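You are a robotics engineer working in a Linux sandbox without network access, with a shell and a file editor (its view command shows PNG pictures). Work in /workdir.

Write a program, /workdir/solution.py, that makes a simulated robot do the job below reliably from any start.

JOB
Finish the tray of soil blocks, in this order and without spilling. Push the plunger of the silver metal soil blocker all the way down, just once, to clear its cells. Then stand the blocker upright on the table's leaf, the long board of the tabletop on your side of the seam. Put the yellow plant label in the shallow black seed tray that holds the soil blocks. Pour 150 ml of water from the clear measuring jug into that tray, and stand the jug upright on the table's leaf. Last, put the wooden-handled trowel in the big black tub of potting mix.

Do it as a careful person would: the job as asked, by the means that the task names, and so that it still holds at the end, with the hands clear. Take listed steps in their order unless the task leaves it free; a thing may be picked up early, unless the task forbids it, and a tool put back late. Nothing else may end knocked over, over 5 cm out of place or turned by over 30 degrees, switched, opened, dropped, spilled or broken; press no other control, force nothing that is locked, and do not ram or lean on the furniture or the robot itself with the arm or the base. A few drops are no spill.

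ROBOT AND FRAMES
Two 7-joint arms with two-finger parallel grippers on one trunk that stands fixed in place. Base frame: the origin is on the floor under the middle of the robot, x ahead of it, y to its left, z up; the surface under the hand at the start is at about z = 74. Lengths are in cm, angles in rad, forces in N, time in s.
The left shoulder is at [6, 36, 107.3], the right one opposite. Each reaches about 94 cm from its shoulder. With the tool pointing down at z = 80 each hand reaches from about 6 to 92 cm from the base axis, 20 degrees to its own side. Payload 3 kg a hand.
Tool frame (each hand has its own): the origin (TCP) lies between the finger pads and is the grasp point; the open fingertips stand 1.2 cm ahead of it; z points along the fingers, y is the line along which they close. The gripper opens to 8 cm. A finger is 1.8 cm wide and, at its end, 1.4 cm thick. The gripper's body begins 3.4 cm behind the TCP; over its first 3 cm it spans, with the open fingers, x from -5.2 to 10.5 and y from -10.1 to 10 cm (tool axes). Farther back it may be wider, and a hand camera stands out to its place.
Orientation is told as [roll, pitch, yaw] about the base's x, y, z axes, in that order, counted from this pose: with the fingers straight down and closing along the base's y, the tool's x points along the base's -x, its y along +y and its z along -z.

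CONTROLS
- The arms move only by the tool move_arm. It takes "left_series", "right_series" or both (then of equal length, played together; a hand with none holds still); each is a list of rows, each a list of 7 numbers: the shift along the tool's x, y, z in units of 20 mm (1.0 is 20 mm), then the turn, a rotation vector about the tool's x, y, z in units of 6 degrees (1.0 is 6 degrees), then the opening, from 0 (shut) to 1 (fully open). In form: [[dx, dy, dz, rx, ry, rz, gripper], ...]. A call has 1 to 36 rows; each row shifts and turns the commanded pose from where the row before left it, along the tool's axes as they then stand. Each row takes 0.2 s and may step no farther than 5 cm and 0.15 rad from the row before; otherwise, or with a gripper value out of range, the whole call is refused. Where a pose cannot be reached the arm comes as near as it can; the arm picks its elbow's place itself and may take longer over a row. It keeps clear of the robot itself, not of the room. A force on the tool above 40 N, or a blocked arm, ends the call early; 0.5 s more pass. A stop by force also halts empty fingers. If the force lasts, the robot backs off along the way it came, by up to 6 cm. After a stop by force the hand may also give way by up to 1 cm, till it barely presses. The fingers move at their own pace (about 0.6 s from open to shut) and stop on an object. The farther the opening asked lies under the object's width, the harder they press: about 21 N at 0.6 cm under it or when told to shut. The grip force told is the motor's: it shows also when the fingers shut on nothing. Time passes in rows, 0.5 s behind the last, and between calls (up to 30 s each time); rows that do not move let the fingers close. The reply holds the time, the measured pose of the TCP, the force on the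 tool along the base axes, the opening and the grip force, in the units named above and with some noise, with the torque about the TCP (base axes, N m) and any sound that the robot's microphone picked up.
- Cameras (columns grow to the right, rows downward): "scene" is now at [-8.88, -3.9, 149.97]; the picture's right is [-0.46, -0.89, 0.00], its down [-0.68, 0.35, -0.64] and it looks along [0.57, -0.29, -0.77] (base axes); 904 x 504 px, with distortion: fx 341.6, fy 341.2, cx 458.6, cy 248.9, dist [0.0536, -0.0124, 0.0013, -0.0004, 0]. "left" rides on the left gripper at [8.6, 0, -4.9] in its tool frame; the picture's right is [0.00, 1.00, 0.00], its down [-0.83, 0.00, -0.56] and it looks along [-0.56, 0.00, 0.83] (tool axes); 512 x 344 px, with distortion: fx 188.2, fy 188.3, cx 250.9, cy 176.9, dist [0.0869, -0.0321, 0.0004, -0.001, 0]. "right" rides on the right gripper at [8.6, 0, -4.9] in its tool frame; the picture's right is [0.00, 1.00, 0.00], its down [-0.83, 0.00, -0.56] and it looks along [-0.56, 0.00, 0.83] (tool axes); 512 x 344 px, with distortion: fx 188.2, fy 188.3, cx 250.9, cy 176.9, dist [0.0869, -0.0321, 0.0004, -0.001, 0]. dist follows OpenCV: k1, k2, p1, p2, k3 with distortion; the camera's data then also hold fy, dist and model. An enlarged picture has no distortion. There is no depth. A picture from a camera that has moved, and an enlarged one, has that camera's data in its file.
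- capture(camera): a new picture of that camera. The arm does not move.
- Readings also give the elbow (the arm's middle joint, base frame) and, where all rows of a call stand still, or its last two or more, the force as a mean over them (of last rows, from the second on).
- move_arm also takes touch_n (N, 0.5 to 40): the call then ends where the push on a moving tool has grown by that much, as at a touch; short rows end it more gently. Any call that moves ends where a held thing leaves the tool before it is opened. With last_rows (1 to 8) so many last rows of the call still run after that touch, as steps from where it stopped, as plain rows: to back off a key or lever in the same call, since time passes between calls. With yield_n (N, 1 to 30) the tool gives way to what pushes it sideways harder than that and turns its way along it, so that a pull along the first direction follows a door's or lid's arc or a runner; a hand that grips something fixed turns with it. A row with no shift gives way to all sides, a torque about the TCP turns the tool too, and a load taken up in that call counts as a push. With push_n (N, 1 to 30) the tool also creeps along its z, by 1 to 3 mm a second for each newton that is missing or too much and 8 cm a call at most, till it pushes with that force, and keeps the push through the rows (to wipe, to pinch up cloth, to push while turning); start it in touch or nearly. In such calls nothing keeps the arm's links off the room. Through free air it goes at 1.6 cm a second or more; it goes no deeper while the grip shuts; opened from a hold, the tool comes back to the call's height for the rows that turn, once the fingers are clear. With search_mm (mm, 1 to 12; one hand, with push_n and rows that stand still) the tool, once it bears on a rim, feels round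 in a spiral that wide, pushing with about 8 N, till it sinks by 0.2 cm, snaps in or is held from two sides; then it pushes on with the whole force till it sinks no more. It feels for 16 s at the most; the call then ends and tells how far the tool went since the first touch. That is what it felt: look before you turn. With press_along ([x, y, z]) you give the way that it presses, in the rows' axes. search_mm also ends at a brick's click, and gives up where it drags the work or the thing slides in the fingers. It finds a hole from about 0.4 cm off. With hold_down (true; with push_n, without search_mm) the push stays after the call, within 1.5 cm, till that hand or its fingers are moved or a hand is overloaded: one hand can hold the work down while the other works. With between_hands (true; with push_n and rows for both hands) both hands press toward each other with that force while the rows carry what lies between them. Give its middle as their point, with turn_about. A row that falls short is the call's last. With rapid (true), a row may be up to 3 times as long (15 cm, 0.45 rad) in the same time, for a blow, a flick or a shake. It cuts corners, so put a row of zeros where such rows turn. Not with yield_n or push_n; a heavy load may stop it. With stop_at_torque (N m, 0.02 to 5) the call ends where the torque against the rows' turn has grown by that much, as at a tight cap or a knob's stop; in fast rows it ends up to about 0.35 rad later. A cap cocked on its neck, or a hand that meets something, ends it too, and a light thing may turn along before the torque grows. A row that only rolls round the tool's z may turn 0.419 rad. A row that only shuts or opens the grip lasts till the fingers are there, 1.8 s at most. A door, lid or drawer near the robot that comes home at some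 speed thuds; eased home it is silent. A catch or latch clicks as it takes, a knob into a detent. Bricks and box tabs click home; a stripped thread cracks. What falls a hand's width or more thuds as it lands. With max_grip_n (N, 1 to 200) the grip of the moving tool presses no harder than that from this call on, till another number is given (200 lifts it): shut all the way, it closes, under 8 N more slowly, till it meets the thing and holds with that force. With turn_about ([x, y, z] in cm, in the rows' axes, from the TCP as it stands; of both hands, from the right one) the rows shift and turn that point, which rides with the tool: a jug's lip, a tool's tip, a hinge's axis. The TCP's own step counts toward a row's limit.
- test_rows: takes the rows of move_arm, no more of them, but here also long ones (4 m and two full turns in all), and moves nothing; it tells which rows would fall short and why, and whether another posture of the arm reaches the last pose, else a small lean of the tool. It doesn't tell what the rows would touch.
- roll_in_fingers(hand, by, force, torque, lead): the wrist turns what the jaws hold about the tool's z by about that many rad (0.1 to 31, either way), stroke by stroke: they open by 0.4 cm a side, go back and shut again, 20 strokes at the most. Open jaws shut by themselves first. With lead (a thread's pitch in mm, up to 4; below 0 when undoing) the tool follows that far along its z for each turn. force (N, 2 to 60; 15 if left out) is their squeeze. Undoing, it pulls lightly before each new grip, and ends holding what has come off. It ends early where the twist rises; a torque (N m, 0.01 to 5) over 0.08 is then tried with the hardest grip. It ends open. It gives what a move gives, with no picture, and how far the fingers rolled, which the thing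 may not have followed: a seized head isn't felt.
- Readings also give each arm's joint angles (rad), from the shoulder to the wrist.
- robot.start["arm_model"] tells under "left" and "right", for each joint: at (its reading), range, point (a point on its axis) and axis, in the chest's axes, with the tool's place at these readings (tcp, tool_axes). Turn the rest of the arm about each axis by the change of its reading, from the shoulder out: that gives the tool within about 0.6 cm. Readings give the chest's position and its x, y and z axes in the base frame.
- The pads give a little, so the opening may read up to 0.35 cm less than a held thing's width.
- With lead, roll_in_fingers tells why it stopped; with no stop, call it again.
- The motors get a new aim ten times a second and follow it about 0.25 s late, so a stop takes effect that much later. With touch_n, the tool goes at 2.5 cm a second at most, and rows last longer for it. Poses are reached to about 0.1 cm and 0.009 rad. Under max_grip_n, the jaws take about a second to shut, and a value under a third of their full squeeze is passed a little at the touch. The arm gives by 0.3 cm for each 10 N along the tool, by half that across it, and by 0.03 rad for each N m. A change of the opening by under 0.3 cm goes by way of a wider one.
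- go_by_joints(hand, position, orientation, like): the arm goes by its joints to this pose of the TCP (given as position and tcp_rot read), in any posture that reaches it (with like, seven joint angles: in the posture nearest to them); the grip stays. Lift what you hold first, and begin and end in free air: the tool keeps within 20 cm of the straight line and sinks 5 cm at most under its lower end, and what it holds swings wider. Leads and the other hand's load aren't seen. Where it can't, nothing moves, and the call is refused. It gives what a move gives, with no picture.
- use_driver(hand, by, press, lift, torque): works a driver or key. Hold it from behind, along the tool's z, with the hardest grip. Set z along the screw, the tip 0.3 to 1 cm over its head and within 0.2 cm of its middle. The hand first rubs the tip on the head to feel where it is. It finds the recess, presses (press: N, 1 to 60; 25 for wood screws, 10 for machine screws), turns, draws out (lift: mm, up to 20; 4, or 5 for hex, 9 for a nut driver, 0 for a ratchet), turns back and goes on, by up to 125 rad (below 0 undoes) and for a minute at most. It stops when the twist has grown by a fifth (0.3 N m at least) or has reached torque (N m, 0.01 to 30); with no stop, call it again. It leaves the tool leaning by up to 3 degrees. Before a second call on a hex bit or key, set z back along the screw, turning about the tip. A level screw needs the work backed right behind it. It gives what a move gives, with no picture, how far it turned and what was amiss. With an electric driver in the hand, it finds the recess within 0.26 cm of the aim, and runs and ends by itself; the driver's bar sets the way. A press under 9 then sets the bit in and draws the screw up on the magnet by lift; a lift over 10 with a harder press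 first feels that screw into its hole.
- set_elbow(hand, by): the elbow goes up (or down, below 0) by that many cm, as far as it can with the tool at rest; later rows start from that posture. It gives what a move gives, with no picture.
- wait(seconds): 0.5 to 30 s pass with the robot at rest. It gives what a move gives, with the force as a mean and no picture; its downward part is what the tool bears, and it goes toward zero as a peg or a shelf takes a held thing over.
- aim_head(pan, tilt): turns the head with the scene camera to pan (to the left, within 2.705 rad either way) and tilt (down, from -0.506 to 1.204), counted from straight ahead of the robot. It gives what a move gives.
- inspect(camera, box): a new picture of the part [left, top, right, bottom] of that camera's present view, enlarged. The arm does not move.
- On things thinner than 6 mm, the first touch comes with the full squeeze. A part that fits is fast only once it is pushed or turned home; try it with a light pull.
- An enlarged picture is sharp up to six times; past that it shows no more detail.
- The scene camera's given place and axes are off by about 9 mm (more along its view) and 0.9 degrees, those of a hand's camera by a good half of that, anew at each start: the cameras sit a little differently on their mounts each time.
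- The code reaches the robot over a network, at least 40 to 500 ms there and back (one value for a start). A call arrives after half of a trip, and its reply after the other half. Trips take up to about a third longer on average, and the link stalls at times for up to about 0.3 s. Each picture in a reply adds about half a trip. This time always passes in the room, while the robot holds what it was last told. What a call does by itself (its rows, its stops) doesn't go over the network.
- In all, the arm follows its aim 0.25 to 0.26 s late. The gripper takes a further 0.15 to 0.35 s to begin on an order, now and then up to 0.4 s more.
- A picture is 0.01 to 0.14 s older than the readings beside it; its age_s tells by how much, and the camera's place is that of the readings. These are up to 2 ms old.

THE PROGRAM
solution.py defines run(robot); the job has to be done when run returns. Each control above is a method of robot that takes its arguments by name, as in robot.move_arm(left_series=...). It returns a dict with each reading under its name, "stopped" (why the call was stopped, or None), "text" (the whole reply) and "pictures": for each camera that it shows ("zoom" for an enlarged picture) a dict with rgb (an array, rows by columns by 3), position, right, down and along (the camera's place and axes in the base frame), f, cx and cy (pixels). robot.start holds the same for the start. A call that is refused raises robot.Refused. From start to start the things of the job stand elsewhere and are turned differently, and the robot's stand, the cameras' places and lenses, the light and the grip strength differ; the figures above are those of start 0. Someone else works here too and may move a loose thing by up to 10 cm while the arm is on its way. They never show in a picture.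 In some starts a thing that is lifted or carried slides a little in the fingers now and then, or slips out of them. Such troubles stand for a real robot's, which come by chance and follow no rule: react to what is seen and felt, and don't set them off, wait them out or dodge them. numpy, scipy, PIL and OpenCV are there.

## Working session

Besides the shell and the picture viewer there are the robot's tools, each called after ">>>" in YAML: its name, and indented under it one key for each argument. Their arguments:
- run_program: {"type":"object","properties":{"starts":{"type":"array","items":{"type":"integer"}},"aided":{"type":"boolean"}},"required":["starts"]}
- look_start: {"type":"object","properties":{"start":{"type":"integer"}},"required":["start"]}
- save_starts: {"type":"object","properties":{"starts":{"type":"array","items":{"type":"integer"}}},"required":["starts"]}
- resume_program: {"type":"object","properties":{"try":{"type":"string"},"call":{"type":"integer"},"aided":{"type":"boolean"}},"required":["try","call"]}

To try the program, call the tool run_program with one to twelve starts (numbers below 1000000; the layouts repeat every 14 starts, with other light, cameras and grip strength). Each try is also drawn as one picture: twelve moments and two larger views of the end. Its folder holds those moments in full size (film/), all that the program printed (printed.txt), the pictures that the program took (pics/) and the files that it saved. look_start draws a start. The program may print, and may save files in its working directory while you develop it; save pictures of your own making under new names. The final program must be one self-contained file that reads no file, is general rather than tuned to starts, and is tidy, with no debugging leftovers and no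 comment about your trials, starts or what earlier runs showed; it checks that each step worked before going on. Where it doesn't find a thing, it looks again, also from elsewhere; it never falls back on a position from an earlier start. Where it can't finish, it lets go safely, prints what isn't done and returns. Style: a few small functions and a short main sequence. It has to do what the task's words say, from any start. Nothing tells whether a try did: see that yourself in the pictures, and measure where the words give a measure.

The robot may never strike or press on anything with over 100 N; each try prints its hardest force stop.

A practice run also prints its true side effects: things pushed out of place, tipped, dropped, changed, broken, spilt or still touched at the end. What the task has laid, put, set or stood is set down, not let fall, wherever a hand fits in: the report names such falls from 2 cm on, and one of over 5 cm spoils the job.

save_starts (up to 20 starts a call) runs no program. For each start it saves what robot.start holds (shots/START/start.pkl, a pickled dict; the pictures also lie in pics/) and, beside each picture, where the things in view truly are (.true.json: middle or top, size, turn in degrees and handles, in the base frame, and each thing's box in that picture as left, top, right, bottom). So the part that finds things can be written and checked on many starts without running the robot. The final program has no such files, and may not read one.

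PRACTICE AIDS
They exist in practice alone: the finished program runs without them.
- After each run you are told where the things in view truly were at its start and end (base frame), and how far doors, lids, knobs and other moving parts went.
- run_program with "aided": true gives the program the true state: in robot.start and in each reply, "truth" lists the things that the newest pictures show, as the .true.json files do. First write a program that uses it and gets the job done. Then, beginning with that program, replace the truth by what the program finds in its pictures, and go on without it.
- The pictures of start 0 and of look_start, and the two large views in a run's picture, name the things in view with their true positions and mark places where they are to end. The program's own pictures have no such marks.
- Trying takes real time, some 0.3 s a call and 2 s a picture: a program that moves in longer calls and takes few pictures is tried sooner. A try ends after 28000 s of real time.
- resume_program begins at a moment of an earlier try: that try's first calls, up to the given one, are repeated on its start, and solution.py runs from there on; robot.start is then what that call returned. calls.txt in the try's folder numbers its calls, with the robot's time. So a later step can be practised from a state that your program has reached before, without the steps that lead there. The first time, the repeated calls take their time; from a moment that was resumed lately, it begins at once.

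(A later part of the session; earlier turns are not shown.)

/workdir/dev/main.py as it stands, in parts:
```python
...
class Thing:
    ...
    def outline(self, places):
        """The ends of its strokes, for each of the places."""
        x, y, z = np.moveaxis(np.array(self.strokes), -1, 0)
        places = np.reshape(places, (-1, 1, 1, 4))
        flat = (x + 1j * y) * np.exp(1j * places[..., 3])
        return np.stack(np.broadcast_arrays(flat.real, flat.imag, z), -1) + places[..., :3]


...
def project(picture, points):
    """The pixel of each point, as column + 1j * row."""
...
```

View /tmp/m.png

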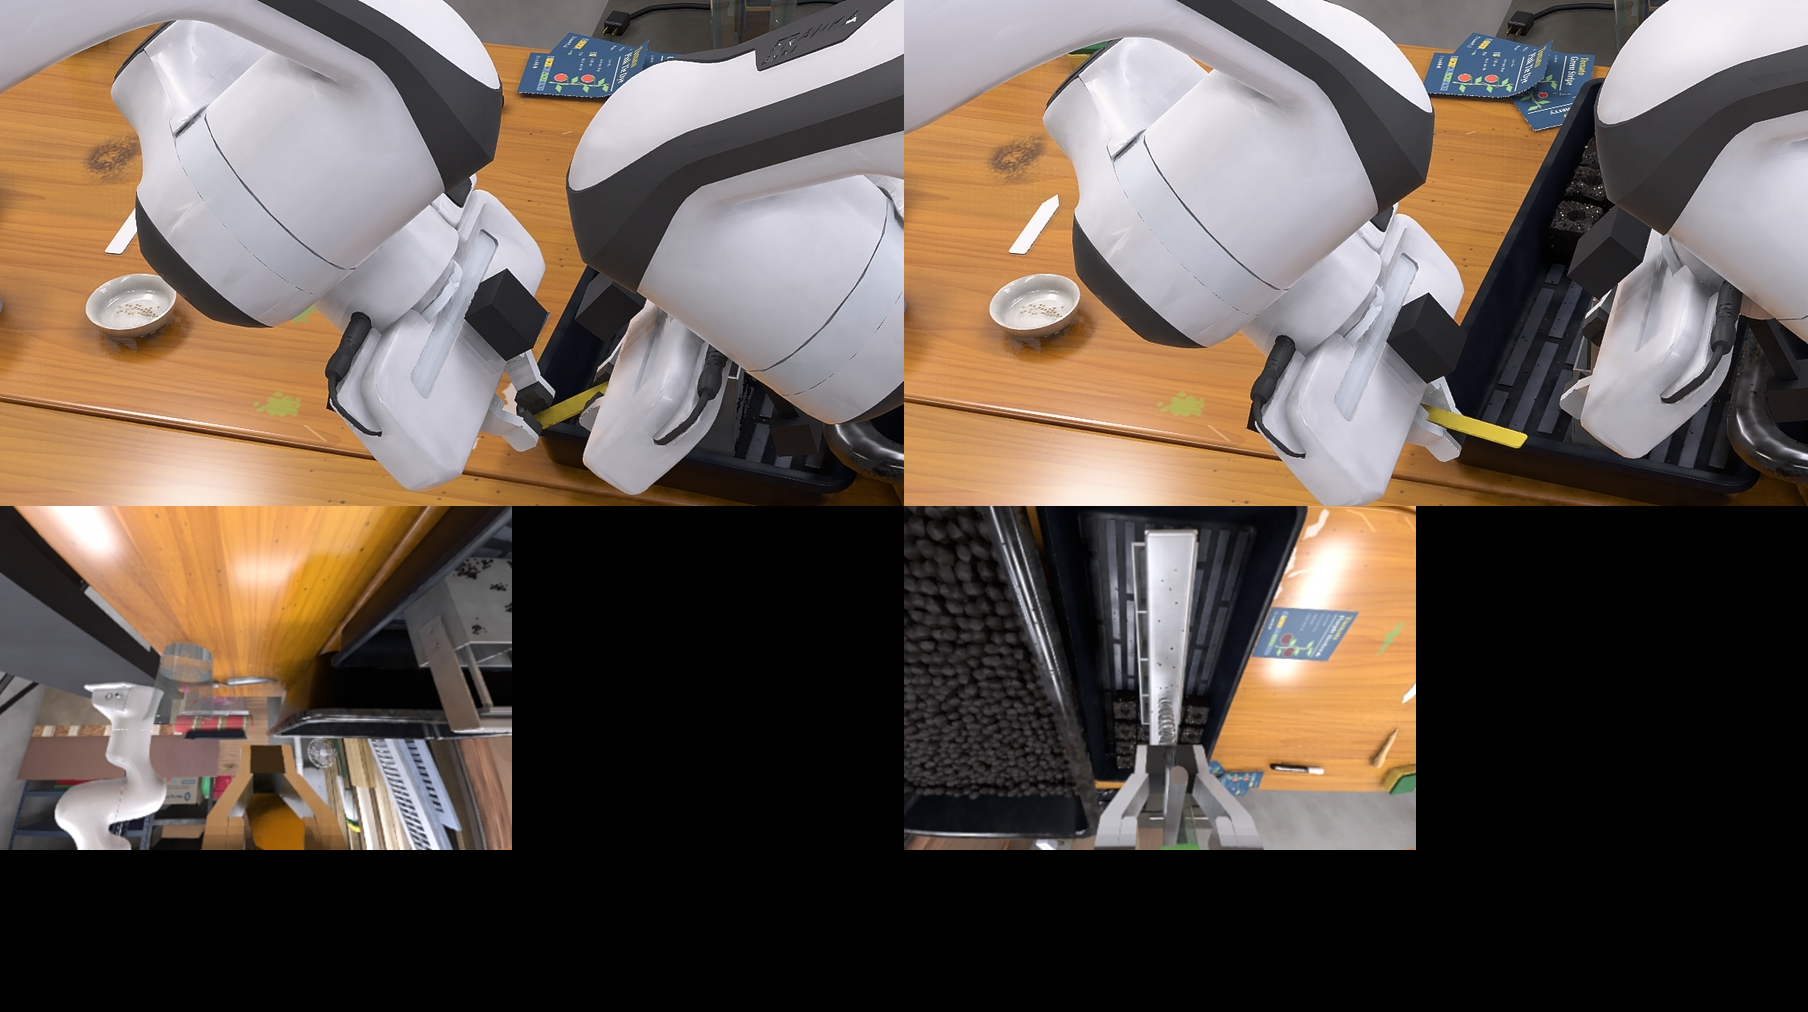

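```bash
cd /workdir; ls runs | tail -20; for s in 119 122; do echo == $s; cat runs/017_start$s/printed.txt; awk '/STEP lay_label/,/STEP water_tray/' runs/017_start$s/spy.txt | sed -e 's/ q \[[^]]*\]//' | cut -c1-170 | grep -v "every row" | head -70; done
```

```text
014_start51
014_start52
014_start53
015_start112
015_start113
016_start112
016_start113
017_start114
017_start115
017_start116
017_start117
017_start118
017_start119
017_start120
017_start121
017_start122
017_start123
017_start124
017_start125
018_start114
== 119
lay_label: the label slipped out
lay_label: the label slipped out
lay_label: the label slipped out
water_tray: the jug is not where it was
water_tray: the jug is no longer under the fingers
water_tray: the jug is no longer under the fingers
water_tray: the jug is no longer under the fingers
water_tray: the jug is no longer under the fingers
Not done: water_tray, lay_trowel
STEP lay_label
CHOSE label 72 left turn 0.00 lean 0.00 [47.59 34.12 84.8   0.    0.   -0.09] [69.99 11.86 75.4   0.    0.   -1.63] r [41, 41, 41, 68, 68] tw [0.7, -0.5] 0.1s
  #40 move l 107.5 [47.6, 34.0, 84.72] [0.0, -0.004, -0.091] [0.0, -0.1, 0.9] gap 4.79 0.0 
FIT see/approach label [48.06 33.28 74.   -0.12] q 0.77 err [-0.04 -0.02 -0.77] 0.2s
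CHOSE label 72 left turn 0.00 lean 0.00 [48.06 33.28 84.8   0.    0.   -0.12] [69.99 11.86 75.4   0.    0.   -1.63] r [42, 42, 42, 68, 68] tw [0.7, -0.5] 0.1s
  #43 move l 109.8 [48.11, 33.2, 84.75] [-0.002, 0.005, -0.117] [-0.1, -0.3, -0.4] gap 4.79 0.2 
  #44 move l 117.5 [48.05, 33.4, 75.24] [-0.002, 0.005, -0.115] [-0.2, -0.8, 1.5] gap 4.79 0.0 stops so far: 1, the hardest at 40 N | stopped in row 34 (left hand): the f
FIT check_unmoved/pick label [48.02 33.23 74.   -0.12] q 0.70 err [-0.08 -0.07 -0.77] 0.1s
  #46 move l 120.3 [48.05, 33.4, 75.25] [-0.003, 0.003, -0.115] [0.02, 0.24, 0.09] gap 1.7 35.2 stops so far: 1, the hardest at 40 N
  #47 move l 122.2 [48.0, 33.4, 77.71] [-0.002, 0.003, -0.115] [0.7, 0.1, 0.2] gap 1.7 35.3 stops so far: 1, the hardest at 40 N
      TRUE plant label [48.1, 33.4, 76.5] 173.0 0
  #48 move l 125.1 [47.98, 33.31, 94.84] [-0.003, 0.003, -0.124] [0.2, -0.5, -0.2] gap 1.7 35.7 stops so far: 1, the hardest at 40 N
      TRUE plant label [48.1, 33.3, 93.7] 173.0 0
  #49 move l 127.7 [47.96, 33.03, 106.41] [-0.004, 0.0, -0.124] [-0.4, -0.2, 0.3] gap 0.01 23.9 heard: thud | stops so far: 1, the hardest at 40 N | stopped in row 9 (lef
      TRUE plant label [48.0, 33.1, 74.3] 173.0 0
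TROUBLE Trouble('the label slipped out')
CHOSE label 72 left turn 0.00 lean 0.00 [47.96 33.03 84.8   0.    0.   -0.12] [69.99 11.86 75.4   0.    0.   -1.63] r [42, 42, 42, 68, 68] tw [0.7, -0.5] 0.1s
  #51 move l 131.3 [47.92, 33.02, 84.59] [0.0, -0.002, -0.124] [0.3, 0.3, 0.4] gap 4.8 0.1 stops so far: 1, the hardest at 40 N
FIT see/approach label [47.96 33.08 74.   -0.11] q 0.79 err [-0.04 -0.02  0.7 ] 0.2s
CHOSE label 72 left turn 0.00 lean 0.00 [47.96 33.08 84.8   0.    0.   -0.11] [69.99 11.86 75.4   0.    0.   -1.63] r [42, 42, 42, 68, 68] tw [0.7, -0.5] 0.1s
  #54 move l 133.6 [47.99, 33.12, 84.85] [0.0, -0.002, -0.108] [0.2, 1.0, 0.3] gap 4.8 0.1 stops so far: 1, the hardest at 40 N
  #55 move l 141.3 [48.01, 33.14, 75.21] [0.0, -0.002, -0.11] [-2.1, -0.1, 5.8] gap 4.8 0.0 stops so far: 1, the hardest at 40 N | stopped in row 34 (left hand): the forc
FIT check_unmoved/pick label [47.91 33.08 74.   -0.11] q 0.72 err [-0.09 -0.02  0.7 ] 0.1s
  #57 move l 144.3 [48.01, 33.14, 75.21] [0.0, -0.002, -0.11] [0.08, 0.02, -0.04] gap 1.67 35.2 stops so far: 1, the hardest at 40 N
  #58 move l 146.2 [47.88, 33.01, 77.77] [0.0, -0.002, -0.11] [0.8, -0.2, -0.2] gap 1.67 34.9 stops so far: 1, the hardest at 40 N
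      TRUE plant label [47.9, 33.0, 76.6] 174.0 0
  #59 move l 149.2 [48.18, 33.25, 94.84] [-0.004, 0.005, -0.11] [0.1, 0.5, -0.1] gap 1.67 34.9 stops so far: 1, the hardest at 40 N
      TRUE plant label [48.2, 33.2, 93.7] 174.0 0
  #60 move l 154.8 [52.86, 13.59, 109.91] [0.007, -0.002, -0.061] [-0.1, -0.4, 0.4] gap 1.67 34.6 stops so far: 1, the hardest at 40 N
      TRUE plant label [52.9, 13.6, 108.7] 176.0 0
FIT see/look_into tray [80.09 10.82 74.   -0.03] q 0.41 err [-1.21 -0.18  2.19] 0.3s
CHOSE label 6 left turn 0.00 lean 0.00 [69.15 12.66 95.4   0.    0.   -1.6 ] [69.15 12.66 75.4   0.    0.   -1.6 ] r [67, 67] tw [-0.5, -0.5] 0.0s
  #63 move l 161.9 [68.57, 12.66, 96.01] [-0.003, 0.002, -1.545] [0.9, 0.2, 0.2] gap 0.0 27.5 heard: thud | stops so far: 1, the hardest at 40 N | stopped in row 25 (left
      TRUE plant label [68.3, 12.7, 74.5] 92.0 0
TROUBLE Trouble('the label slipped out')
CHOSE label 72 left turn 0.00 lean 0.00 [68.57 12.66 84.8   0.    0.   -1.54] [69.15 12.66 75.4   0.    0.   -1.6 ] r [66, 66, 66, 67, 67] tw [-0.4, -0.5] 0.1s
  #65 move l 166.0 [68.56, 12.57, 84.8] [-0.002, 0.0, -1.543] [-0.6, -0.3, 0.6] gap 4.8 0.2 stops so far: 1, the hardest at 40 N
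FIT see/approach label [68.15 12.57 74.   -1.54] q 0.77 err [-0.15 -0.13 -0.52] 0.2s
CHOSE label 72 left turn 0.00 lean 0.00 [68.15 12.57 84.8   0.    0.   -1.54] [69.15 12.66 75.4   0.    0.   -1.6 ] r [66, 66, 66, 67, 67] tw [-0.4, -0.5] 0.1s
  #68 move l 168.5 [68.16, 12.68, 84.71] [-0.002, 0.0, -1.543] [0.6, 0.0, 0.2] gap 4.8 0.1 stops so far: 1, the hardest at 40 N
  #69 move l 176.1 [68.2, 12.74, 75.71] [-0.002, 0.0, -1.543] [0.0, -0.2, 0.3] gap 4.8 0.0 stops so far: 1, the hardest at 40 N | stopped in row 33 (left hand): the force
FIT check_unmoved/pick label [68.19 11.39 74.   -1.54] q 0.57 err [-0.11 -1.31 -0.52] 0.1s
  #71 move l 179.4 [68.22, 12.74, 75.74] [0.005, 0.002, -1.543] [-0.21, -0.06, 0.08] gap 1.69 35.1 stops so far: 1, the hardest at 40 N
  #72 move l 181.0 [68.09, 12.67, 77.74] [-0.004, 0.0, -1.543] [0.3, -0.1, 0.2] gap 1.69 34.4 stops so far: 1, the hardest at 40 N
      TRUE plant label [68.1, 12.6, 76.6] 92.0 0
  #73 move l 183.3 [68.04, 12.43, 87.23] [0.0, -0.001, -1.543] [0.7, -0.6, 1.0] gap 0.0 27.6 stops so far: 1, the hardest at 40 N | stopped in row 7 (left hand): the held
      TRUE plant label [68.0, 12.6, 74.5] 92.0 0
TROUBLE Trouble('the label slipped out')
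CHOSE label 72 left turn 0.00 lean 0.00 [68.04 12.43 84.8   0.    0.   -1.54] [69.15 12.66 75.4   0.    0.   -1.6 ] r [66, 66, 66, 67, 67] tw [-0.4, -0.5] 0.1s
  #75 move l 185.5 [67.94, 12.39, 84.69] [-0.005, 0.002, -1.543] [-1.0, 0.5, 1.0] gap 4.83 0.0 stops so far: 1, the hardest at 40 N
FIT see/approach label [67.9  12.52 74.   -1.54] q 0.75 err [-0.1  -0.08 -0.41] 0.2s
CHOSE label 72 left turn 0.00 lean 0.00 [67.9  12.52 84.8   0.    0.   -1.54] [69.15 12.66 75.4   0.    0.   -1.6 ] r [66, 66, 66, 67, 67] tw [-0.4, -0.5] 0.1s
  #78 move l 187.9 [67.89, 12.48, 84.81] [0.004, 0.003, -1.543] [0.2, -0.3, 0.4] gap 4.83 0.1 stops so far: 1, the hardest at 40 N
  #79 move l 195.5 [68.05, 12.59, 75.71] [0.004, 0.002, -1.543] [0.0, 1.5, 0.7] gap 4.83 0.1 stops so far: 1, the hardest at 40 N | stopped in row 33 (left hand): the for
FIT check_unmoved/pick label [67.95 11.49 74.   -1.54] q 0.56 err [-0.05 -1.11 -0.41] 0.1s
  #81 move l 198.3 [68.01, 12.53, 75.72] [0.004, 0.002, -1.543] [-0.1, 0.14, 0.1] gap 1.68 35.1 stops so far: 1, the hardest at 40 N
  #82 move l 200.1 [67.88, 12.47, 77.74] [-0.003, 0.0, -1.542] [-0.3, 0.0, 0.5] gap 1.68 35.0 stops so far: 1, the hardest at 40 N
      TRUE plant label [67.9, 12.5, 76.5] 92.0 0
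  #83 move l 202.9 [67.75, 12.64, 94.91] [0.002, -0.002, -1.543] [-0.5, -1.0, -0.2] gap 1.68 35.0 stops so far: 1, the hardest at 40 N
      TRUE plant label [67.7, 12.7, 93.7] 92.0 0
  #84 move l 210.7 [52.15, 11.92, 110.07] [-0.002, -0.002, -0.037] [1.2, -0.3, 0.3] gap 1.68 34.6 stops so far: 1, the hardest at 40 N
      TRUE plant label [52.1, 11.9, 108.9] 178.0 0
FIT see/look_into tray [79.53 10.91 74.   -0.05] q 0.42 err [-1.87 -0.09  1.3 ] 0.2s
CHOSE label 6 left turn 0.00 lean 0.00 [68.61 12.93 95.4   0.    0.   -1.62] [68.61 12.93 75.4   0.    0.   -1.62] r [66, 66] tw [-0.5, -0.5] 0.0s
  #87 move l 219.8 [68.39, 12.78, 81.29] [0.002, 0.002, -1.614] [0.4, -0.6, 0.4] gap 1.68 34.7 stops so far: 1, the hardest at 40 N
      TRUE plant label [68.4, 12.8, 80.1] 87.0 0
  #88 move l 224.7 [68.56, 13.03, 75.68] [0.001, 0.002, -1.614] [0.3, -0.1, -0.2] gap 1.68 35.1 stops so far: 1, the hardest at 40 N | stopped in row 20 (left hand): the 
      TRUE plant label [68.6, 13.1, 74.5] 87.0 0
  #89 move l 226.9 [68.56, 13.03, 75.68] [0.001, 0.002, -1.614] [-0.14, -0.09, 0.24] gap 4.78 0.0 stops so far: 1, the hardest at 40 N
  #90 move l 229.0 [68.58, 13.16, 85.65] [0.001, 0.002, -1.614] [-0.5, 0.4, -0.5] gap 4.78 0.1 stops so far: 1, the hardest at 40 N
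== 122
lay_label: the label slipped out
lay_label: the hand met something above the label
lay_label: the hand met something above the label
lay_label: the hand met something above the label
lay_label: the hand met something above the label
Not done: lay_label, water_tray, lay_trowel
STEP lay_label
CHOSE label 72 left turn 0.00 lean 0.00 [36.48 48.75 84.8   0.    0.   -0.01] [70.07 16.36 75.4   0.    0.   -1.65] r [33, 33, 33, 67, 67] tw [0.4, -0.6] 0.1s
  #40 move l 90.0 [36.36, 48.5, 84.81] [-0.005, 0.0, -0.009] [0.5, -0.5, 0.3] gap 4.85 0.0 
FIT see/approach label [36.44 47.2  74.    0.01] q 0.81 err [-0.06 -0.1  -0.58] 0.2s
CHOSE label 72 left turn 0.00 lean 0.00 [36.44 47.2  84.8   0.    0.    0.01] [70.07 16.36 75.4   0.    0.   -1.65] r [32, 32, 32, 67, 67] tw [0.4, -0.6] 0.1s
  #43 move l 91.2 [36.46, 47.26, 84.75] [0.005, 0.0, 0.009] [-0.8, 0.5, 1.3] gap 4.85 0.0 
  #44 move l 98.7 [36.51, 47.13, 75.26] [0.003, 0.0, 0.009] [0.1, 0.9, 1.1] gap 4.85 0.0 stops so far: 1, the hardest at 40 N | stopped in row 34 (left hand): the force o
FIT check_unmoved/pick label [36.39 47.3  74.    0.01] q 0.75 err [-0.11 -0.   -0.58] 0.1s
  #46 move l 100.8 [36.51, 47.12, 75.24] [0.003, 0.0, 0.009] [-0.18, -0.24, 0.02] gap 1.67 34.7 stops so far: 1, the hardest at 40 N
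  #47 move l 102.4 [36.45, 47.26, 77.75] [0.003, 0.0, 0.007] [-0.5, -0.2, 0.3] gap 1.67 34.6 stops so far: 1, the hardest at 40 N
      TRUE plant label [36.4, 47.3, 76.6] -180.0 0
  #48 move l 105.0 [36.54, 47.07, 94.79] [0.003, 0.0, 0.009] [0.0, 0.3, 0.4] gap 1.67 35.0 stops so far: 1, the hardest at 40 N
      TRUE plant label [36.5, 47.1, 93.6] -180.0 0
  #49 move l 112.2 [52.98, 19.11, 110.26] [-0.007, 0.0, -0.087] [-0.1, 0.0, -0.3] gap 1.67 35.0 stops so far: 1, the hardest at 40 N
      TRUE plant label [53.0, 19.1, 109.1] 175.0 1
FIT see/look_into tray [78.96 15.42 74.   -0.09] q 0.41 err [-2.34 -0.58 -1.35] 0.3s
CHOSE label 6 left turn 0.00 lean 0.00 [67.91 15.45 95.4   0.    0.   -1.66] [67.91 15.45 75.4   0.    0.   -1.66] r [65, 65] tw [-0.6, -0.6] 0.0s
  #52 move l 117.3 [64.18, 16.18, 98.98] [0.0, 0.005, -1.271] [0.2, -0.7, -1.5] gap 0.03 27.1 heard: thud | stops so far: 1, the hardest at 40 N | stopped in row 21 (left
      TRUE plant label [64.3, 16.1, 74.5] 107.0 0
TROUBLE Trouble('the label slipped out')
CHOSE label 72 left turn 0.00 lean 0.00 [64.18 16.18 84.8   0.    0.   -1.27] [67.91 15.45 75.4   0.    0.   -1.66] r [61, 61, 61, 65, 65] tw [-0.2, -0.6] 0.1s
  #54 move l 120.7 [64.11, 16.01, 84.8] [0.003, 0.003, -1.27] [-0.6, -0.7, 0.4] gap 4.78 0.0 stops so far: 1, the hardest at 40 N
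FIT see/approach label [64.23 15.99 74.   -1.27] q 0.79 err [-0.07 -0.11  0.18] 0.2s
CHOSE label 72 left turn 0.00 lean 0.00 [64.23 15.99 84.8   0.    0.   -1.27] [67.91 15.45 75.4   0.    0.   -1.66] r [61, 61, 61, 65, 65] tw [-0.2, -0.6] 0.1s
  #57 move l 122.0 [64.22, 16.05, 84.85] [0.002, -0.005, -1.27] [0.5, -0.2, 1.4] gap 4.78 0.1 stops so far: 1, the hardest at 40 N
  #58 move l 128.3 [64.36, 16.09, 76.86] [0.0, -0.005, -1.269] [1.0, 1.1, 0.5] gap 4.78 0.0 stops so far: 1, the hardest at 40 N | stopped in row 29 (left hand): the forc
TROUBLE Trouble('the hand met something above the label')
CHOSE label 72 left turn 0.00 lean 0.00 [64.23 15.99 84.8   0.    0.   -1.27] [67.91 15.45 75.4   0.    0.   -1.66] r [61, 61, 61, 65, 65] tw [-0.2, -0.6] 0.1s
  #60 move l 133.1 [64.25, 15.84, 84.74] [-0.002, -0.003, -1.27] [0.1, 0.4, -0.9] gap 4.78 0.0 stops so far: 1, the hardest at 40 N
FIT see/approach label [64.18 16.04 74.   -1.27] q 0.77 err [-0.12 -0.06  0.18] 0.2s
CHOSE label 72 left turn 0.00 lean 0.00 [64.18 16.04 84.8   0.    0.   -1.27] [67.91 15.45 75.4   0.    0.   -1.66] r [61, 61, 61, 65, 65] tw [-0.2, -0.6] 0.1s
  #63 move l 134.3 [64.13, 16.04, 84.78] [0.0, 0.005, -1.27] [0.2, 0.2, -0.3] gap 4.78 0.0 stops so far: 1, the hardest at 40 N
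  #64 move l 140.8 [64.04, 16.24, 76.95] [-0.002, 0.005, -1.27] [0.4, -0.4, 0.5] gap 4.78 0.0 stops so far: 1, the hardest at 40 N | stopped in row 29 (left hand): the fo
TROUBLE Trouble('the hand met something above the label')
CHOSE label 72 left turn 0.00 lean 0.00 [64.18 16.04 84.8   0.    0.   -1.27] [67.91 15.45 75.4   0.    0.   -1.66] r [61, 61, 61, 65, 65] tw [-0.2, -0.6] 0.1s
  #66 move l 145.3 [64.24, 16.16, 84.76] [0.001, 0.002, -1.276] [0.5, 0.3, -0.2] gap 4.78 0.1 stops so far: 1, the hardest at 40 N
FIT see/approach label [64.18 16.04 74.   -1.27] q 0.79 err [-0.12 -0.06  0.18] 0.2s
CHOSE label 72 left turn 0.00 lean 0.00 [64.18 16.04 84.8   0.    0.   -1.27] [67.91 15.45 75.4   0.    0.   -1.66] r [61, 61, 61, 65, 65] tw [-0.2, -0.6] 0.1s
  #69 move l 146.6 [64.15, 16.07, 84.76] [0.003, 0.002, -1.276] [0.7, 0.3, 0.4] gap 4.78 0.1 stops so far: 1, the hardest at 40 N
  #70 move l 153.3 [64.14, 15.88, 76.94] [0.0, 0.002, -1.276] [0.6, 0.3, 0.8] gap 4.78 0.0 stops so far: 1, the hardest at 40 N | stopped in row 29 (left hand): the force
TROUBLE Trouble('the hand met something above the label')
CHOSE label 72 left turn 0.00 lean 0.00 [64.18 16.04 84.8   0.    0.   -1.27] [67.91 15.45 75.4   0.    0.   -1.66] r [61, 61, 61, 65, 65] tw [-0.2, -0.6] 0.1s
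  #72 move l 157.8 [64.15, 16.11, 84.96] [0.0, -0.007, -1.267] [0.0, -0.2, 0.1] gap 4.78 0.1 stops so far: 1, the hardest at 40 N
FIT see/approach label [64.18 15.99 74.   -1.27] q 0.81 err [-0.12 -0.11  0.18] 0.2s
CHOSE label 72 left turn 0.00 lean 0.00 [64.18 15.99 84.8   0.    0.   -1.27] [67.91 15.45 75.4   0.    0.   -1.66] r [61, 61, 61, 65, 65] tw [-0.2, -0.6] 0.1s
  #75 move l 159.1 [64.16, 16.01, 84.84] [0.002, 0.002, -1.265] [-0.7, 0.2, 0.3] gap 4.78 0.1 stops so far: 1, the hardest at 40 N
  #76 move l 165.3 [64.09, 16.01, 76.92] [-0.003, 0.004, -1.267] [-0.5, 0.4, -0.3] gap 4.78 0.1 stops so far: 1, the hardest at 40 N | stopped in row 28 (left hand): the 
TROUBLE Trouble('the hand met something above the label')
STEP withdraw
  #77 move l 170.9 [47.98, 52.07, 120.0] [0.002, -0.003, -0.002] [-0.1, 0.7, 0.9] gap 4.78 0.2 stops so far: 1, the hardest at 40 N
  #78 go_b l 172.3 [48.02, 52.04, 119.95] [0.002, -0.001, -0.002] [0.1, -0.5, -0.5] gap 4.78 0.1 stops so far: 1, the hardest at 40 N
```

```bash
cd /workdir; for s in 121; do echo == $s; cat runs/017_start$s/printed.txt; awk '/STEP water_tray/,/STEP withdraw/' runs/017_start$s/spy.txt | sed -e 's/ q \[[^]]*\]//' -e 's/stops so far[^|]*//' | cut -c1-150 | grep -v "every row" | grep -v " wait " | head -130; done
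```

```text
== 121
water_tray: the hand did not come to rest over the jug
water_tray: the jug is no longer under the fingers
water_tray: the jug is not where it was
water_tray: the jug slipped out
water_tray: the jug is no longer under the fingers
Not done: water_tray, lay_trowel
STEP water_tray
CHOSE jug 12 left turn -1.57 lean 0.00 [ 37.18 -14.7   95.4    0.     0.    -2.62] [71.46 10.91 97.1   1.22  0.   -2.  ] r [59, 59, 59, 77, 74, 73, 70
  #59 move l 146.6 [37.33, -14.95, 95.21] [0.0, 0.0, -2.616] [-0.1, -0.1, -0.5] gap 7.97 0.1 
FIT see/approach jug [31.33 -7.45 74.   -1.22] q 0.44 err [ -0.2   -0.01 -11.03] 0.6s
CHOSE jug 12 left turn -1.57 lean 0.00 [ 34.06 -14.97  95.4    0.     0.    -2.79] [71.46 10.91 97.1   1.22  0.   -2.  ] r [58, 58, 58, 77, 74, 73, 70
  #62 move l 150.7 [34.12, -14.8, 95.74] [-0.002, -0.005, -2.793] [-0.1, -0.2, 0.7] gap 7.97 0.0 
FIT see/approach jug [31.52 -7.45 74.   -3.03] q 0.43 err [  -0.01   -0.01 -114.88] 0.6s
CHOSE jug 12 left turn -1.57 lean 0.00 [23.56 -8.31 95.4   0.    0.   -4.61] [71.46 10.91 97.1   1.22  0.   -2.  ] r [47, 47, 47, 77, 74, 73, 70] tw [
  #65 move l 157.3 [23.35, -8.48, 95.28] [-0.003, 0.002, 1.679] [-0.1, 0.2, 0.3] gap 7.97 0.0 
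FIT see/approach jug [31.94 -7.59 74.   -1.07] q 0.43 err [ 0.41 -0.15 -2.07] 0.6s
CHOSE jug 12 left turn -1.57 lean 0.00 [ 35.81 -14.6   95.4    0.     0.    -2.64] [71.46 10.91 97.1   1.22  0.   -2.  ] r [58, 58, 58, 77, 74, 73, 70
  #68 move l 164.3 [36.0, -14.5, 95.4] [0.003, 0.0, -2.633] [-0.6, 0.7, 0.2] gap 7.97 0.0 
FIT see/approach jug [31.42 -7.45 74.   -2.94] q 0.42 err [  -0.1    -0.01 -109.59] 0.5s
CHOSE jug 12 left turn -1.57 lean 0.00 [23.58 -9.04 95.4   0.    0.   -4.51] [71.46 10.91 97.1   1.22  0.   -2.  ] r [48, 48, 48, 77, 74, 73, 70] tw [
  #71 move l 171.0 [23.54, -8.98, 95.18] [-0.002, 0.0, 1.77] [-0.2, 0.6, -0.2] gap 7.97 0.0 
FIT see/approach jug [31.89 -7.55 74.   -1.29] q 0.42 err [  0.37  -0.1  -15.1 ] 0.5s
CHOSE jug 12 left turn -1.57 lean 0.00 [ 34.08 -15.24  95.4    0.     0.    -2.86] [71.46 10.91 97.1   1.22  0.   -2.  ] r [58, 58, 58, 77, 74, 73, 70
  #74 move l 177.4 [34.19, -15.36, 95.5] [0.0, -0.005, -2.867] [0.0, 0.2, -0.3] gap 7.97 0.0 
FIT see/approach jug [31.52 -7.45 74.    1.44] q 0.44 err [ -0.01  -0.01 141.7 ] 0.5s
TROUBLE Trouble('the hand did not come to rest over the jug')
CHOSE jug 12 left turn -1.57 lean 0.00 [32.53  0.48 95.4   0.    0.   -0.13] [72.18 13.95 97.1   1.22  0.   -1.6 ] r [44, 44, 44, 76, 74, 72, 69] tw [
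  #77 move l 185.5 [32.55, 0.49, 95.41] [-0.002, 0.0, -0.127] [0.1, -0.5, 1.4] gap 7.97 0.1 
FIT see/approach jug [31.7  -7.88 74.    1.54] q 0.44 err [  0.18  -0.43 147.41] 0.6s
CHOSE jug 12 left turn -1.57 lean 0.00 [31.93  0.12 95.4   0.    0.   -0.03] [72.18 13.95 97.1   1.22  0.   -1.6 ] r [44, 44, 44, 76, 74, 72, 69] tw [
  #80 move l 187.5 [32.11, 0.14, 95.38] [-0.003, -0.002, -0.021] [0.3, -0.5, -0.8] gap 7.97 0.0 
  #81 move l 195.0 [31.98, 0.04, 85.47] [-0.003, 0.0, -0.023] [0.7, 0.1, 0.2] gap 7.97 0.0 
FIT check_unmoved/pick jug [32.17 -7.88 74.    1.54] q 0.29 err [  0.65  -0.43 147.41] 0.1s
TROUBLE Trouble('the jug is no longer under the fingers')
CHOSE jug 12 left turn -1.57 lean 0.00 [31.93  0.12 95.4   0.    0.   -0.03] [72.18 13.95 97.1   1.22  0.   -1.6 ] r [44, 44, 44, 76, 74, 72, 69] tw [
  #84 move l 199.2 [31.74, 0.13, 95.73] [0.007, -0.002, -0.033] [0.0, 0.1, 0.4] gap 7.97 0.0 
FIT see/approach jug [31.84 -7.78 74.   -0.12] q 0.43 err [ 0.32 -0.34 52.1 ] 0.6s
CHOSE jug 12 left turn -1.57 lean 0.00 [39.79 -8.74 95.4   0.    0.   -1.69] [71.46 10.91 97.1   1.22  0.   -2.  ] r [56, 56, 56, 77, 74, 73, 70] tw [
  #87 move l 205.6 [40.15, -8.78, 95.43] [-0.003, -0.002, -1.688] [-0.5, 0.7, -0.1] gap 7.97 0.1 
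FIT see/approach jug [31.33 -7.69 74.   -1.02] q 0.40 err [-0.2  -0.24  0.38] 0.6s
CHOSE jug 12 left turn -1.57 lean 0.00 [ 35.49 -14.52  95.4    0.     0.    -2.59] [71.46 10.91 97.1   1.22  0.   -2.  ] r [58, 58, 58, 77, 74, 73, 70
  #90 move l 210.8 [35.4, -14.6, 95.25] [0.002, 0.0, -2.594] [0.5, 0.2, -0.5] gap 7.97 0.0 
FIT see/approach jug [31.42 -7.41 74.   -1.08] q 0.41 err [-0.1   0.04 -2.88] 0.6s
CHOSE jug 12 left turn -1.57 lean 0.00 [ 35.19 -14.46  95.4    0.     0.    -2.65] [71.46 10.91 97.1   1.22  0.   -2.  ] r [58, 58, 58, 77, 74, 73, 70
  #93 move l 212.8 [35.17, -14.53, 95.33] [0.004, 0.0, -2.656] [0.5, -0.3, 0.7] gap 7.97 0.1 
  #94 move l 220.3 [34.94, -14.34, 85.34] [0.004, 0.0, -2.655] [-0.7, 0.4, -0.2] gap 7.97 0.1 
FIT check_unmoved/pick jug [31.42 -7.17 74.   -1.08] q 0.38 err [-0.1   0.27 -2.88] 0.1s
  #96 move l 222.8 [35.06, -14.31, 85.36] [-0.005, 0.0, -2.655] [1.09, 0.27, 0.1] gap 4.85 26.0 
  #97 move l 224.7 [35.3, -14.6, 88.51] [0.012, 0.002, -2.649] [1.0, -0.6, -4.9] gap 4.74 23.4 
      TRUE measuring jug [32.5, -9.3, 84.0] -57.0 3
  #98 move l 227.4 [34.99, -14.5, 105.23] [-0.003, 0.003, -2.649] [0.1, -0.1, -5.9] gap 4.7 22.4 
      TRUE measuring jug [32.2, -9.2, 100.2] -55.0 4
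  #99 move l 235.3 [51.22, 5.98, 110.1] [-0.003, 0.005, -0.551] [0.4, -0.4, -4.9] gap 4.7 22.9 
      TRUE measuring jug [48.0, 0.9, 105.1] 65.0 4
  #100 move l 237.8 [53.58, 11.62, 110.25] [0.004, 0.008, -0.044] [-0.3, 0.4, -5.9] gap 4.7 22.6 
      TRUE measuring jug [53.2, 5.7, 105.2] 94.0 4
FIT see/look_into tray [81.12 10.83 74.   -0.02] q 0.45 err [-0.18 -0.17  2.95] 0.2s
CHOSE jug 3 left turn -1.57 lean 0.00 [79.   13.87 98.71  0.44  0.   -1.59] [72.04 13.99 97.1   1.22  0.   -1.59] r [76, 74, 72, 69] tw [-0.5, -0.5] 0
  #103 move l 246.4 [78.81, 13.82, 99.8] [0.438, 0.0, -1.585] [0.3, 0.0, -4.8] gap 4.7 23.3 
      TRUE measuring jug [75.5, 13.9, 92.7] 7.0 29
  #104 move l 248.7 [76.82, 13.96, 97.48] [0.78, 0.0, -1.583] [-0.2, -0.4, -4.9] gap 4.7 22.8 
      TRUE measuring jug [76.1, 14.0, 89.7] 9.0 49
LACK 151.5 tilt 45.3 full 5.015
  #108 move l 322.2 [76.28, 13.88, 96.75] [0.834, 0.0, -1.592] [-0.9, 0.4, -5.4] gap 4.71 22.2 
      TRUE measuring jug [76.0, 13.9, 88.9] 10.0 51
LACK 157.6 tilt 47.7 full 5.015
  #111 move l 333.9 [75.85, 13.86, 95.85] [0.892, 0.0, -1.59] [0.1, 0.0, -4.6] gap 4.71 22.4 
      TRUE measuring jug [76.0, 13.9, 88.0] 10.0 55
LACK 161.7 tilt 51.1 full 5.015
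  #114 move l 345.6 [75.31, 13.79, 94.84] [0.942, 0.0, -1.588] [-0.3, -1.2, -5.0] gap 4.71 22.6 
      TRUE measuring jug [75.9, 13.8, 87.0] 11.0 58
LACK 133.2 tilt 54.0 full 5.015
  #117 move l 357.6 [74.82, 14.01, 94.91] [1.0, -0.007, -1.59] [0.8, -0.1, -4.6] gap 4.71 22.5 
      TRUE measuring jug [75.8, 14.0, 87.2] 13.0 61
LACK 74.1 tilt 57.2 full 5.015
  #120 move l 369.3 [74.3, 14.0, 95.23] [1.033, 0.002, -1.59] [-0.7, 0.0, -4.5] gap 4.71 22.5 
      TRUE measuring jug [75.6, 14.1, 87.5] 14.0 63
LACK 29.2 tilt 59.2 full 5.015
  #123 move l 400.8 [73.9, 14.02, 95.52] [1.054, -0.002, -1.588] [-0.6, 0.5, -3.5] gap 4.71 21.9 
      TRUE measuring jug [75.3, 14.0, 87.8] 15.0 64
LACK 9.8 tilt 60.4 full 5.015
  #126 move l 432.1 [74.01, 13.94, 95.59] [1.066, 0.002, -1.59] [0.0, -0.1, -3.0] gap 4.71 22.2 
LACK -1.4 tilt 61.0 full 5.015
  #129 move l 470.4 [64.95, 11.64, 108.32] [0.202, 0.007, -0.749] [-0.7, -0.1, -3.9] gap 4.71 22.5 
      TRUE measuring jug [61.6, 8.2, 102.2] 55.0 15
  #130 move l 473.9 [53.63, 11.53, 110.32] [0.003, 0.012, -0.049] [0.1, -1.0, -3.4] gap 4.71 22.4 
      TRUE measuring jug [53.2, 5.6, 105.3] 94.0 4
LACK 1.7 tilt 0.2 full 5.015
CHOSE jug 20 left turn -1.57 lean 0.00 [ 44.    44.17 105.4    0.     0.    -1.56] [44.   44.17 85.4   0.    0.   -1.56] r [38, 38] tw [-1.0, -1.0] 0.
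  #133 move l 512.1 [43.98, 44.24, 91.26] [0.002, -0.002, -1.564] [0.2, 0.1, -3.9] gap 4.71 22.1 
      TRUE measuring jug [38.1, 44.2, 86.3] 8.0 4
  #134 move l 516.3 [44.13, 44.3, 86.68] [0.0, -0.002, -1.564] [0.3, 0.0, -4.1] gap 4.71 21.9 stopped in row 18 (left hand): the force on the tool cha
      TRUE measuring jug [38.2, 44.2, 81.7] 8.0 4
  #135 move l 518.2 [44.04, 44.42, 86.67] [0.002, -0.002, -1.564] [-0.17, -0.07, -0.29] gap 7.99 0.1 
      TRUE measuring jug [38.6, 44.3, 81.2] 9.0 0
  #136 move l 520.1 [43.97, 44.45, 96.61] [0.004, -0.002, -1.562] [0.3, -0.4, -0.7] gap 7.99 0.0 
FIT see/put jug [37.26 45.51 75.28 -0.06] q 0.27 err [  0.33   1.48 -12.68] 0.5s
TROUBLE Trouble('the jug is not where it was')
  #138 move l 525.2 [48.08, 51.72, 120.12] [0.0, 0.0, -0.007] [0.6, -0.2, 0.3] gap 7.99 0.1 
  #139 go_b l 527.0 [47.96, 51.97, 120.05] [0.001, 0.0, 0.002] [0.1, -0.3, -1.2] gap 7.99 0.1 
FIT where/approach jug [37.28 43.36 74.   -0.53] q 0.33 err [  0.36  -0.67 -39.52] 4.6s
CHOSE jug 12 left turn -1.57 lean 0.00 [44.17 39.3  95.4   0.    0.   -2.1 ] [72.04 13.99 97.1   1.22  0.   -1.59] r [38, 38, 38, 76, 74, 72, 69] tw [
  #143 move l 538.6 [44.07, 39.26, 95.2] [0.002, -0.003, -2.105] [0.0, -0.4, 0.4] gap 7.99 0.0 
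FIT see/approach jug [37.14 43.97 74.    0.19] q 0.35 err [ 0.22 -0.07  1.62] 0.5s
CHOSE jug 12 left turn -1.57 lean 0.00 [45.   45.44 95.4   0.    0.   -1.39] [72.04 13.99 97.1   1.22  0.   -1.59] r [40, 40, 40, 76, 74, 72, 69] tw [
  #146 move l 543.6 [45.09, 45.67, 95.69] [-0.002, 0.002, -1.384] [-0.7, -0.1, 0.4] gap 7.99 0.2 
FIT see/approach jug [37.14 44.06 74.    0.14] q 0.37 err [ 0.22  0.03 -1.23] 0.5s
CHOSE jug 12 left turn -1.57 lean 0.00 [45.07 45.14 95.4   0.    0.   -1.44] [72.04 13.99 97.1   1.22  0.   -1.59] r [40, 40, 40, 76, 74, 72, 69] tw [
  #149 move l 545.5 [45.06, 45.15, 95.4] [0.0, 0.002, -1.443] [0.0, -0.7, 1.2] gap 7.99 0.0 
  #150 move l 553.0 [45.16, 44.99, 85.51] [0.0, 0.002, -1.442] [0.1, 0.3, -0.4] gap 7.99 0.1 
FIT check_unmoved/pick jug [37.23 44.11 74.    0.14] q 0.30 err [ 0.31  0.08 -1.23] 0.1s
  #152 move l 555.5 [45.18, 45.01, 85.55] [0.009, 0.002, -1.442] [-0.72, 0.03, 0.35] gap 4.84 26.0 
      TRUE measuring jug [39.0, 44.3, 81.3] 10.0 1
  #153 move l 557.4 [45.1, 45.33, 88.38] [-0.002, 0.002, -1.431] [0.2, -0.2, -3.6] gap 4.76 24.3 
      TRUE measuring jug [39.0, 44.5, 83.8] 11.0 2
  #154 move l 559.3 [44.87, 45.06, 96.4] [-0.004, 0.002, -1.431] [0.7, -0.1, 0.4] gap 0.0 20.8 stopped in row 7 (left hand): the held thing left the t
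      TRUE measuring jug [42.0, 44.7, 81.2] 12.0 0
TROUBLE Trouble('the jug slipped out')
CHOSE jug 12 left turn -1.57 lean 0.00 [44.87 45.06 95.4   0.    0.   -1.43] [72.04 13.99 97.1   1.22  0.   -1.59] r [39, 39, 39, 76, 74, 72, 69] tw [
  #156 move l 560.9 [44.84, 45.03, 95.41] [0.005, 0.003, -1.431] [-0.2, 0.2, -0.4] gap 7.99 0.1 
FIT see/approach jug [40.65 44.37 74.    0.18] q 0.33 err [ 0.31  0.02 -1.55] 0.6s
CHOSE jug 12 left turn -1.57 lean 0.00 [48.52 45.82 95.4   0.    0.   -1.39] [72.04 13.99 97.1   1.22  0.   -1.59] r [43, 43, 43, 76, 74, 72, 69] tw [
  #159 move l 563.1 [48.53, 45.98, 95.3] [-0.007, 0.002, -1.389] [-0.3, -0.3, 0.1] gap 7.99 0.0 
FIT see/approach jug [40.65 44.46 74.    0.18] q 0.36 err [ 0.31  0.11 -1.95] 0.5s
CHOSE jug 12 left turn -1.57 lean 0.00 [48.53 45.86 95.4   0.    0.   -1.4 ] [72.04 13.99 97.1   1.22  0.   -1.59] r [43, 43, 43, 76, 74, 72, 69] tw [
  #162 move l 565.0 [48.55, 45.78, 95.32] [0.005, -0.007, -1.391] [0.5, 0.3, 0.0] gap 7.99 0.0 
  #163 move l 572.5 [48.6, 45.83, 85.65] [0.004, -0.007, -1.391] [0.4, 0.2, 0.9] gap 7.99 0.1 
FIT check_unmoved/pick jug [40.6  44.51 74.    0.18] q 0.27 err [ 0.27  0.16 -1.95] 0.1s
TROUBLE Trouble('the jug is no longer under the fingers')
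STEP withdraw
```

```bash
cd /workdir; cat dev/sl.py; python3 dev/sl.py runs/017_start1{19,20,21,22,25} | cut -c1-260 | head -60
```

```text
import re,sys,glob,numpy as np
for d in sys.argv[1:]:
    out={}; z=None
    for l in open(d+'/spy.txt'):
        m=re.match(r'\s+#\d+ (move|wait) \w [\d.]+ (\[.*?\]) (\[.*?\]).*gap ([\d.]+) ([\d.]+)',l)
        if m: z=eval(m[2])[2]; r=eval(m[3]); held=float(m[4])>.3 and float(m[5])>3 and abs(r[0])<.1
        m=re.match(r'\s+TRUE (soil blocker|measuring jug|garden trowel|plant label) (\[.*?\]) (\S+) (\S+)',l)
        if m and held: out.setdefault(m[1].split()[1][:3],[]).append('%.1f/%s'%(z-eval(m[2])[2],m[4]))
    print(d[5:],' | '.join(k+' '+' '.join(v[:7]) for k,v in out.items()))
017_start119 blo 16.1/7 16.2/8 16.1/10 16.0/9 16.0/10 | lab 1.2/0 1.1/0 1.2/0 1.1/0 1.2/0 1.1/0 1.2/0 | jug 4.5/2 4.5/2 4.5/3 5.0/4 5.1/4 5.1/4
017_start120 blo 16.5/0 16.5/1 16.6/0 16.6/0 16.5/0 | lab 1.1/0 1.2/0 1.2/0 1.2/0 1.2/0 1.1/0 1.2/0
017_start121 blo 16.6/0 16.6/0 16.6/1 16.6/0 16.7/0 | lab 1.2/0 1.1/0 1.1/0 1.2/0 1.2/0 1.2/0 | jug 4.5/3 5.0/4 5.0/4 5.0/4 5.0/4 5.0/4 5.0/4
017_start122 blo 16.6/0 16.6/2 16.7/2 16.7/2 16.6/1 | lab 1.2/0 1.2/0 1.2/1
017_start125 blo 16.5/0 16.5/0 17.1/1 17.6/1 17.5/0 | lab 1.2/0 1.1/0 1.2/0 1.2/0 1.2/0 1.2/1 1.2/0 | jug 4.2/2 4.1/2 4.2/2 4.8/4 4.8/4 4.8/4 4.8/4
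```

```bash
cd /workdir; cat > dev/fd.py <<'E'
import pickle,glob,os,sys,numpy as np
from PIL import Image
sys.path.insert(0,'dev')
def load(pattern,name=None):
    out=[]
    for d in sorted(glob.glob(pattern)):
        if not os.path.exists(d+'/fits.pkl'): continue
        F=pickle.load(open(d+'/fits.pkl','rb'))
        pics=[p for p in sorted(glob.glob(d+'/pics/*.png')) if not os.path.basename(p).startswith('000')]
        for f in F:
            if name and f['name']!=name: continue
            if f['idx']>=len(pics): continue
            f['file']=pics[f['idx']]; f['run']=d
            out.append(f)
    return out
def pic(f): return dict(f['pic'],rgb=np.array(Image.open(f['file']).convert('RGB')))
E
python3 - <<'E'
import sys; sys.path.insert(0,'dev')
from fd import *
np.set_printoptions(precision=1,suppress=True)
last=None
for f in load('runs/01[67]_*','jug'):
    if f['run']!=last: print('\n'+f['run'][-3:],end=' '); last=f['run']
    print(f['who'][0]+f['who'].split('/')[1][:2],os.path.basename(f['file'])[:3],'%.2f'%f['score'],'%.1f/%d'%(np.hypot(*f['err'][:2]),f['err'][2]),end=' | ')
E
```

```text
112 wap 009 0.43 1.6/0 | sap 080 0.46 0.2/5 | cpi 088 0.38 0.3/5 | spu 145 0.38 0.4/0 | 
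113 wap 009 0.45 1.2/0 | sap 092 0.39 0.3/1 | cpi 097 0.32 0.4/1 | spu 149 0.37 0.3/-1 | 
114 wap 009 0.48 1.3/-1 | sap 077 0.44 0.2/0 | cpi 082 0.35 0.6/0 | spu 135 0.36 0.2/0 | 
115 wap 009 0.47 0.7/0 | sap 077 0.46 0.4/0 | cpi 082 0.35 0.4/0 | spu 135 0.29 0.6/0 | wap 140 0.36 1.4/0 | sap 143 0.36 0.6/-4 | sap 146 0.35 0.4/-2 | cpi 150 0.27 0.5/-2 | sap 153 0.34 0.3/-1 | cpi 158 0.26 0.4/-1 | sap 161 0.34 0.3/-2 | cpi 165 0.29 0.5/-2 | sap 168 0.34 0.3/-2 | cpi 173 0.28 0.5/-2 | 
116 wap 009 0.54 1.1/0 | sap 077 0.47 0.3/11 | sap 080 0.44 0.2/-7 | sap 083 0.46 0.4/-2 | cpi 089 0.40 0.3/-2 | spu 141 0.28 0.7/-6 | wap 146 0.36 1.4/2 | sap 149 0.28 0.7/-7 | wap 153 0.36 1.4/2 | sap 156 0.29 0.7/-7 | wap 160 0.36 1.4/2 | sap 163 0.27 0.7/-7 | wap 167 0.36 1.4/2 | sap 170 0.28 0.7/-7 | 
117 wap 009 0.48 0.6/-1 | sap 077 0.43 0.0/-53 | sap 080 0.47 0.4/-1 | sap 084 0.42 0.1/-52 | sap 088 0.50 0.4/-1 | sap 091 0.42 0.1/-53 | sap 095 0.47 0.3/-1 | sap 098 0.42 0.0/109 | sap 102 0.42 0.2/-1 | sap 105 0.42 0.0/-53 | sap 109 0.46 0.4/-1 | sap 112 0.42 0.1/110 | sap 116 0.43 0.2/-1 | sap 119 0.42 0.1/-52 | sap 123 0.48 0.4/-1 | sap 126 0.41 0.1/110 | sap 130 0.42 0.2/-1 | sap 133 0.42 0.0/-52 | sap 137 0.47 0.4/-1 | sap 140 0.41 0.1/110 | sap 143 0.43 0.1/-1 | sap 147 0.42 0.0/-53 | sap 150 0.45 0.4/-1 | sap 154 0.42 0.1/-52 | sap 157 0.48 0.4/-1 | sap 160 0.44 0.1/-53 | sap 164 0.49 0.4/-1 | sap 167 0.42 0.1/-53 | sap 171 0.48 0.4/-1 | sap 174 0.42 0.1/112 | sap 177 0.42 0.2/-2 | 
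118 wap 009 0.48 2.1/0 | sap 082 0.39 0.3/-3 | sap 085 0.47 0.2/-1 | cpi 090 0.30 0.5/-1 | spu 147 0.32 0.5/-2 | 
119 wap 009 0.51 1.2/0 | sap 118 0.47 0.2/0 | cpi 123 0.31 0.2/0 | spu 175 0.27 0.3/0 | wap 179 0.36 0.9/4 | sap 182 0.37 0.2/-2 | sap 185 0.34 0.1/-2 | cpi 189 0.25 0.3/-2 | sap 192 0.36 0.2/0 | cpi 197 0.26 0.7/0 | sap 200 0.35 0.2/-1 | cpi 204 0.28 0.8/-1 | sap 207 0.35 0.1/-1 | cpi 211 0.27 0.3/-1 | 
120 wap 009 0.47 2.9/-9 | sap 107 0.45 0.2/-13 | sap 110 0.47 0.2/96 | 
121 wap 009 0.48 1.7/0 | sap 078 0.44 0.2/-11 | sap 081 0.43 0.0/-114 | sap 085 0.43 0.4/-2 | sap 088 0.42 0.1/-109 | sap 092 0.42 0.4/-15 | sap 095 0.44 0.0/141 | sap 099 0.44 0.5/147 | cpi 103 0.29 0.8/147 | sap 107 0.43 0.5/52 | sap 110 0.40 0.3/0 | sap 114 0.41 0.1/-2 | cpi 119 0.38 0.3/-2 | spu 172 0.27 1.5/-12 | wap 176 0.33 0.8/-39 | sap 179 0.35 0.2/1 | sap 182 0.37 0.2/-1 | cpi 186 0.30 0.3/-1 | sap 193 0.33 0.3/-1 | sap 196 0.36 0.3/-1 | cpi 200 0.27 0.3/-1 | 
122 wap 009 0.52 0.8/2 | 
123 wap 009 0.50 1.6/-3 | 
124 wap 009 0.52 1.1/0 | sap 077 0.43 0.1/-6 | cpi 082 0.33 0.4/-6 | spu 155 0.38 0.5/-2 | 
125 wap 009 0.51 0.9/-1 | sap 102 0.39 0.2/-167 | sap 105 0.42 0.5/95 | sap 110 0.44 0.5/-1 | sap 113 0.42 0.1/11 | sap 117 0.41 0.2/-1 | sap 120 0.40 0.2/-10 | sap 123 0.43 0.1/-2 | sap 126 0.43 0.1/12 | sap 130 0.42 0.2/0 | sap 133 0.41 0.1/13 | sap 136 0.42 0.1/-6 | sap 140 0.40 0.1/10 | sap 143 0.41 0.2/2 | sap 146 0.40 0.1/-3 | cpi 151 0.40 0.5/-3 | spu 206 0.28 0.8/-3 | wap 210 0.41 1.0/146 | sap 213 0.33 0.2/-2 | sap 216 0.35 0.1/-1 | cpi 220 0.29 0.5/-1 | sap 223 0.35 0.1/0 | cpi 228 0.29 0.5/0 | 
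```

```bash
cd /workdir; cat > dev/ov.py <<'E'
import sys,cv2,numpy as np
sys.path.insert(0,'dev')
from fd import *
import importlib
def draw(M,thing,p,place,scale=2,col=(255,0,0),im=None):
    if im is None: im=cv2.resize(p['rgb'],None,fx=scale,fy=scale,interpolation=cv2.INTER_CUBIC)
    px=M.project(p,thing.outline(place))[0]
    for a,b in px:
        m=(a+b)/2; d=(b-a)/abs(b-a)*1.2
        P=lambda c:(int(((c.real+.5)*scale-.5)*16),int(((c.imag+.5)*scale-.5)*16))
        if abs(m)<2000: cv2.line(im,P(m-d),P(m+d),col,1,cv2.LINE_AA,4)
    return im
def mont(ims,cols,out):
    h=max(i.shape[0] for i in ims); w=max(i.shape[1] for i in ims)
    M=np.zeros((h*((len(ims)+cols-1)//cols),w*cols,3),np.uint8)
    for k,i in enumerate(ims): M[(k//cols)*h:(k//cols)*h+i.shape[0],(k%cols)*w:(k%cols)*w+i.shape[1]]=i
    Image.fromarray(M).save(out)
E
python3 - <<'E'
import sys; sys.path.insert(0,'dev')
from ov import *
import main as M
F=load('runs/01[67]_*','jug')
want=[('121','081'),('117','077'),('125','102'),('116','141'),('119','123'),('121','085')]
ims=[]
for r,n in want:
    f=[f for f in F if f['run'][-3:]==r and os.path.basename(f['file'])[:3]==n][0]
    ims.append(draw(M,M.JUG,pic(f),np.r_[f['place'][:2],74,f['true'][3]],1.3))
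mont(ims,3,'/tmp/m.png')
E
```

```text
(no output)
```

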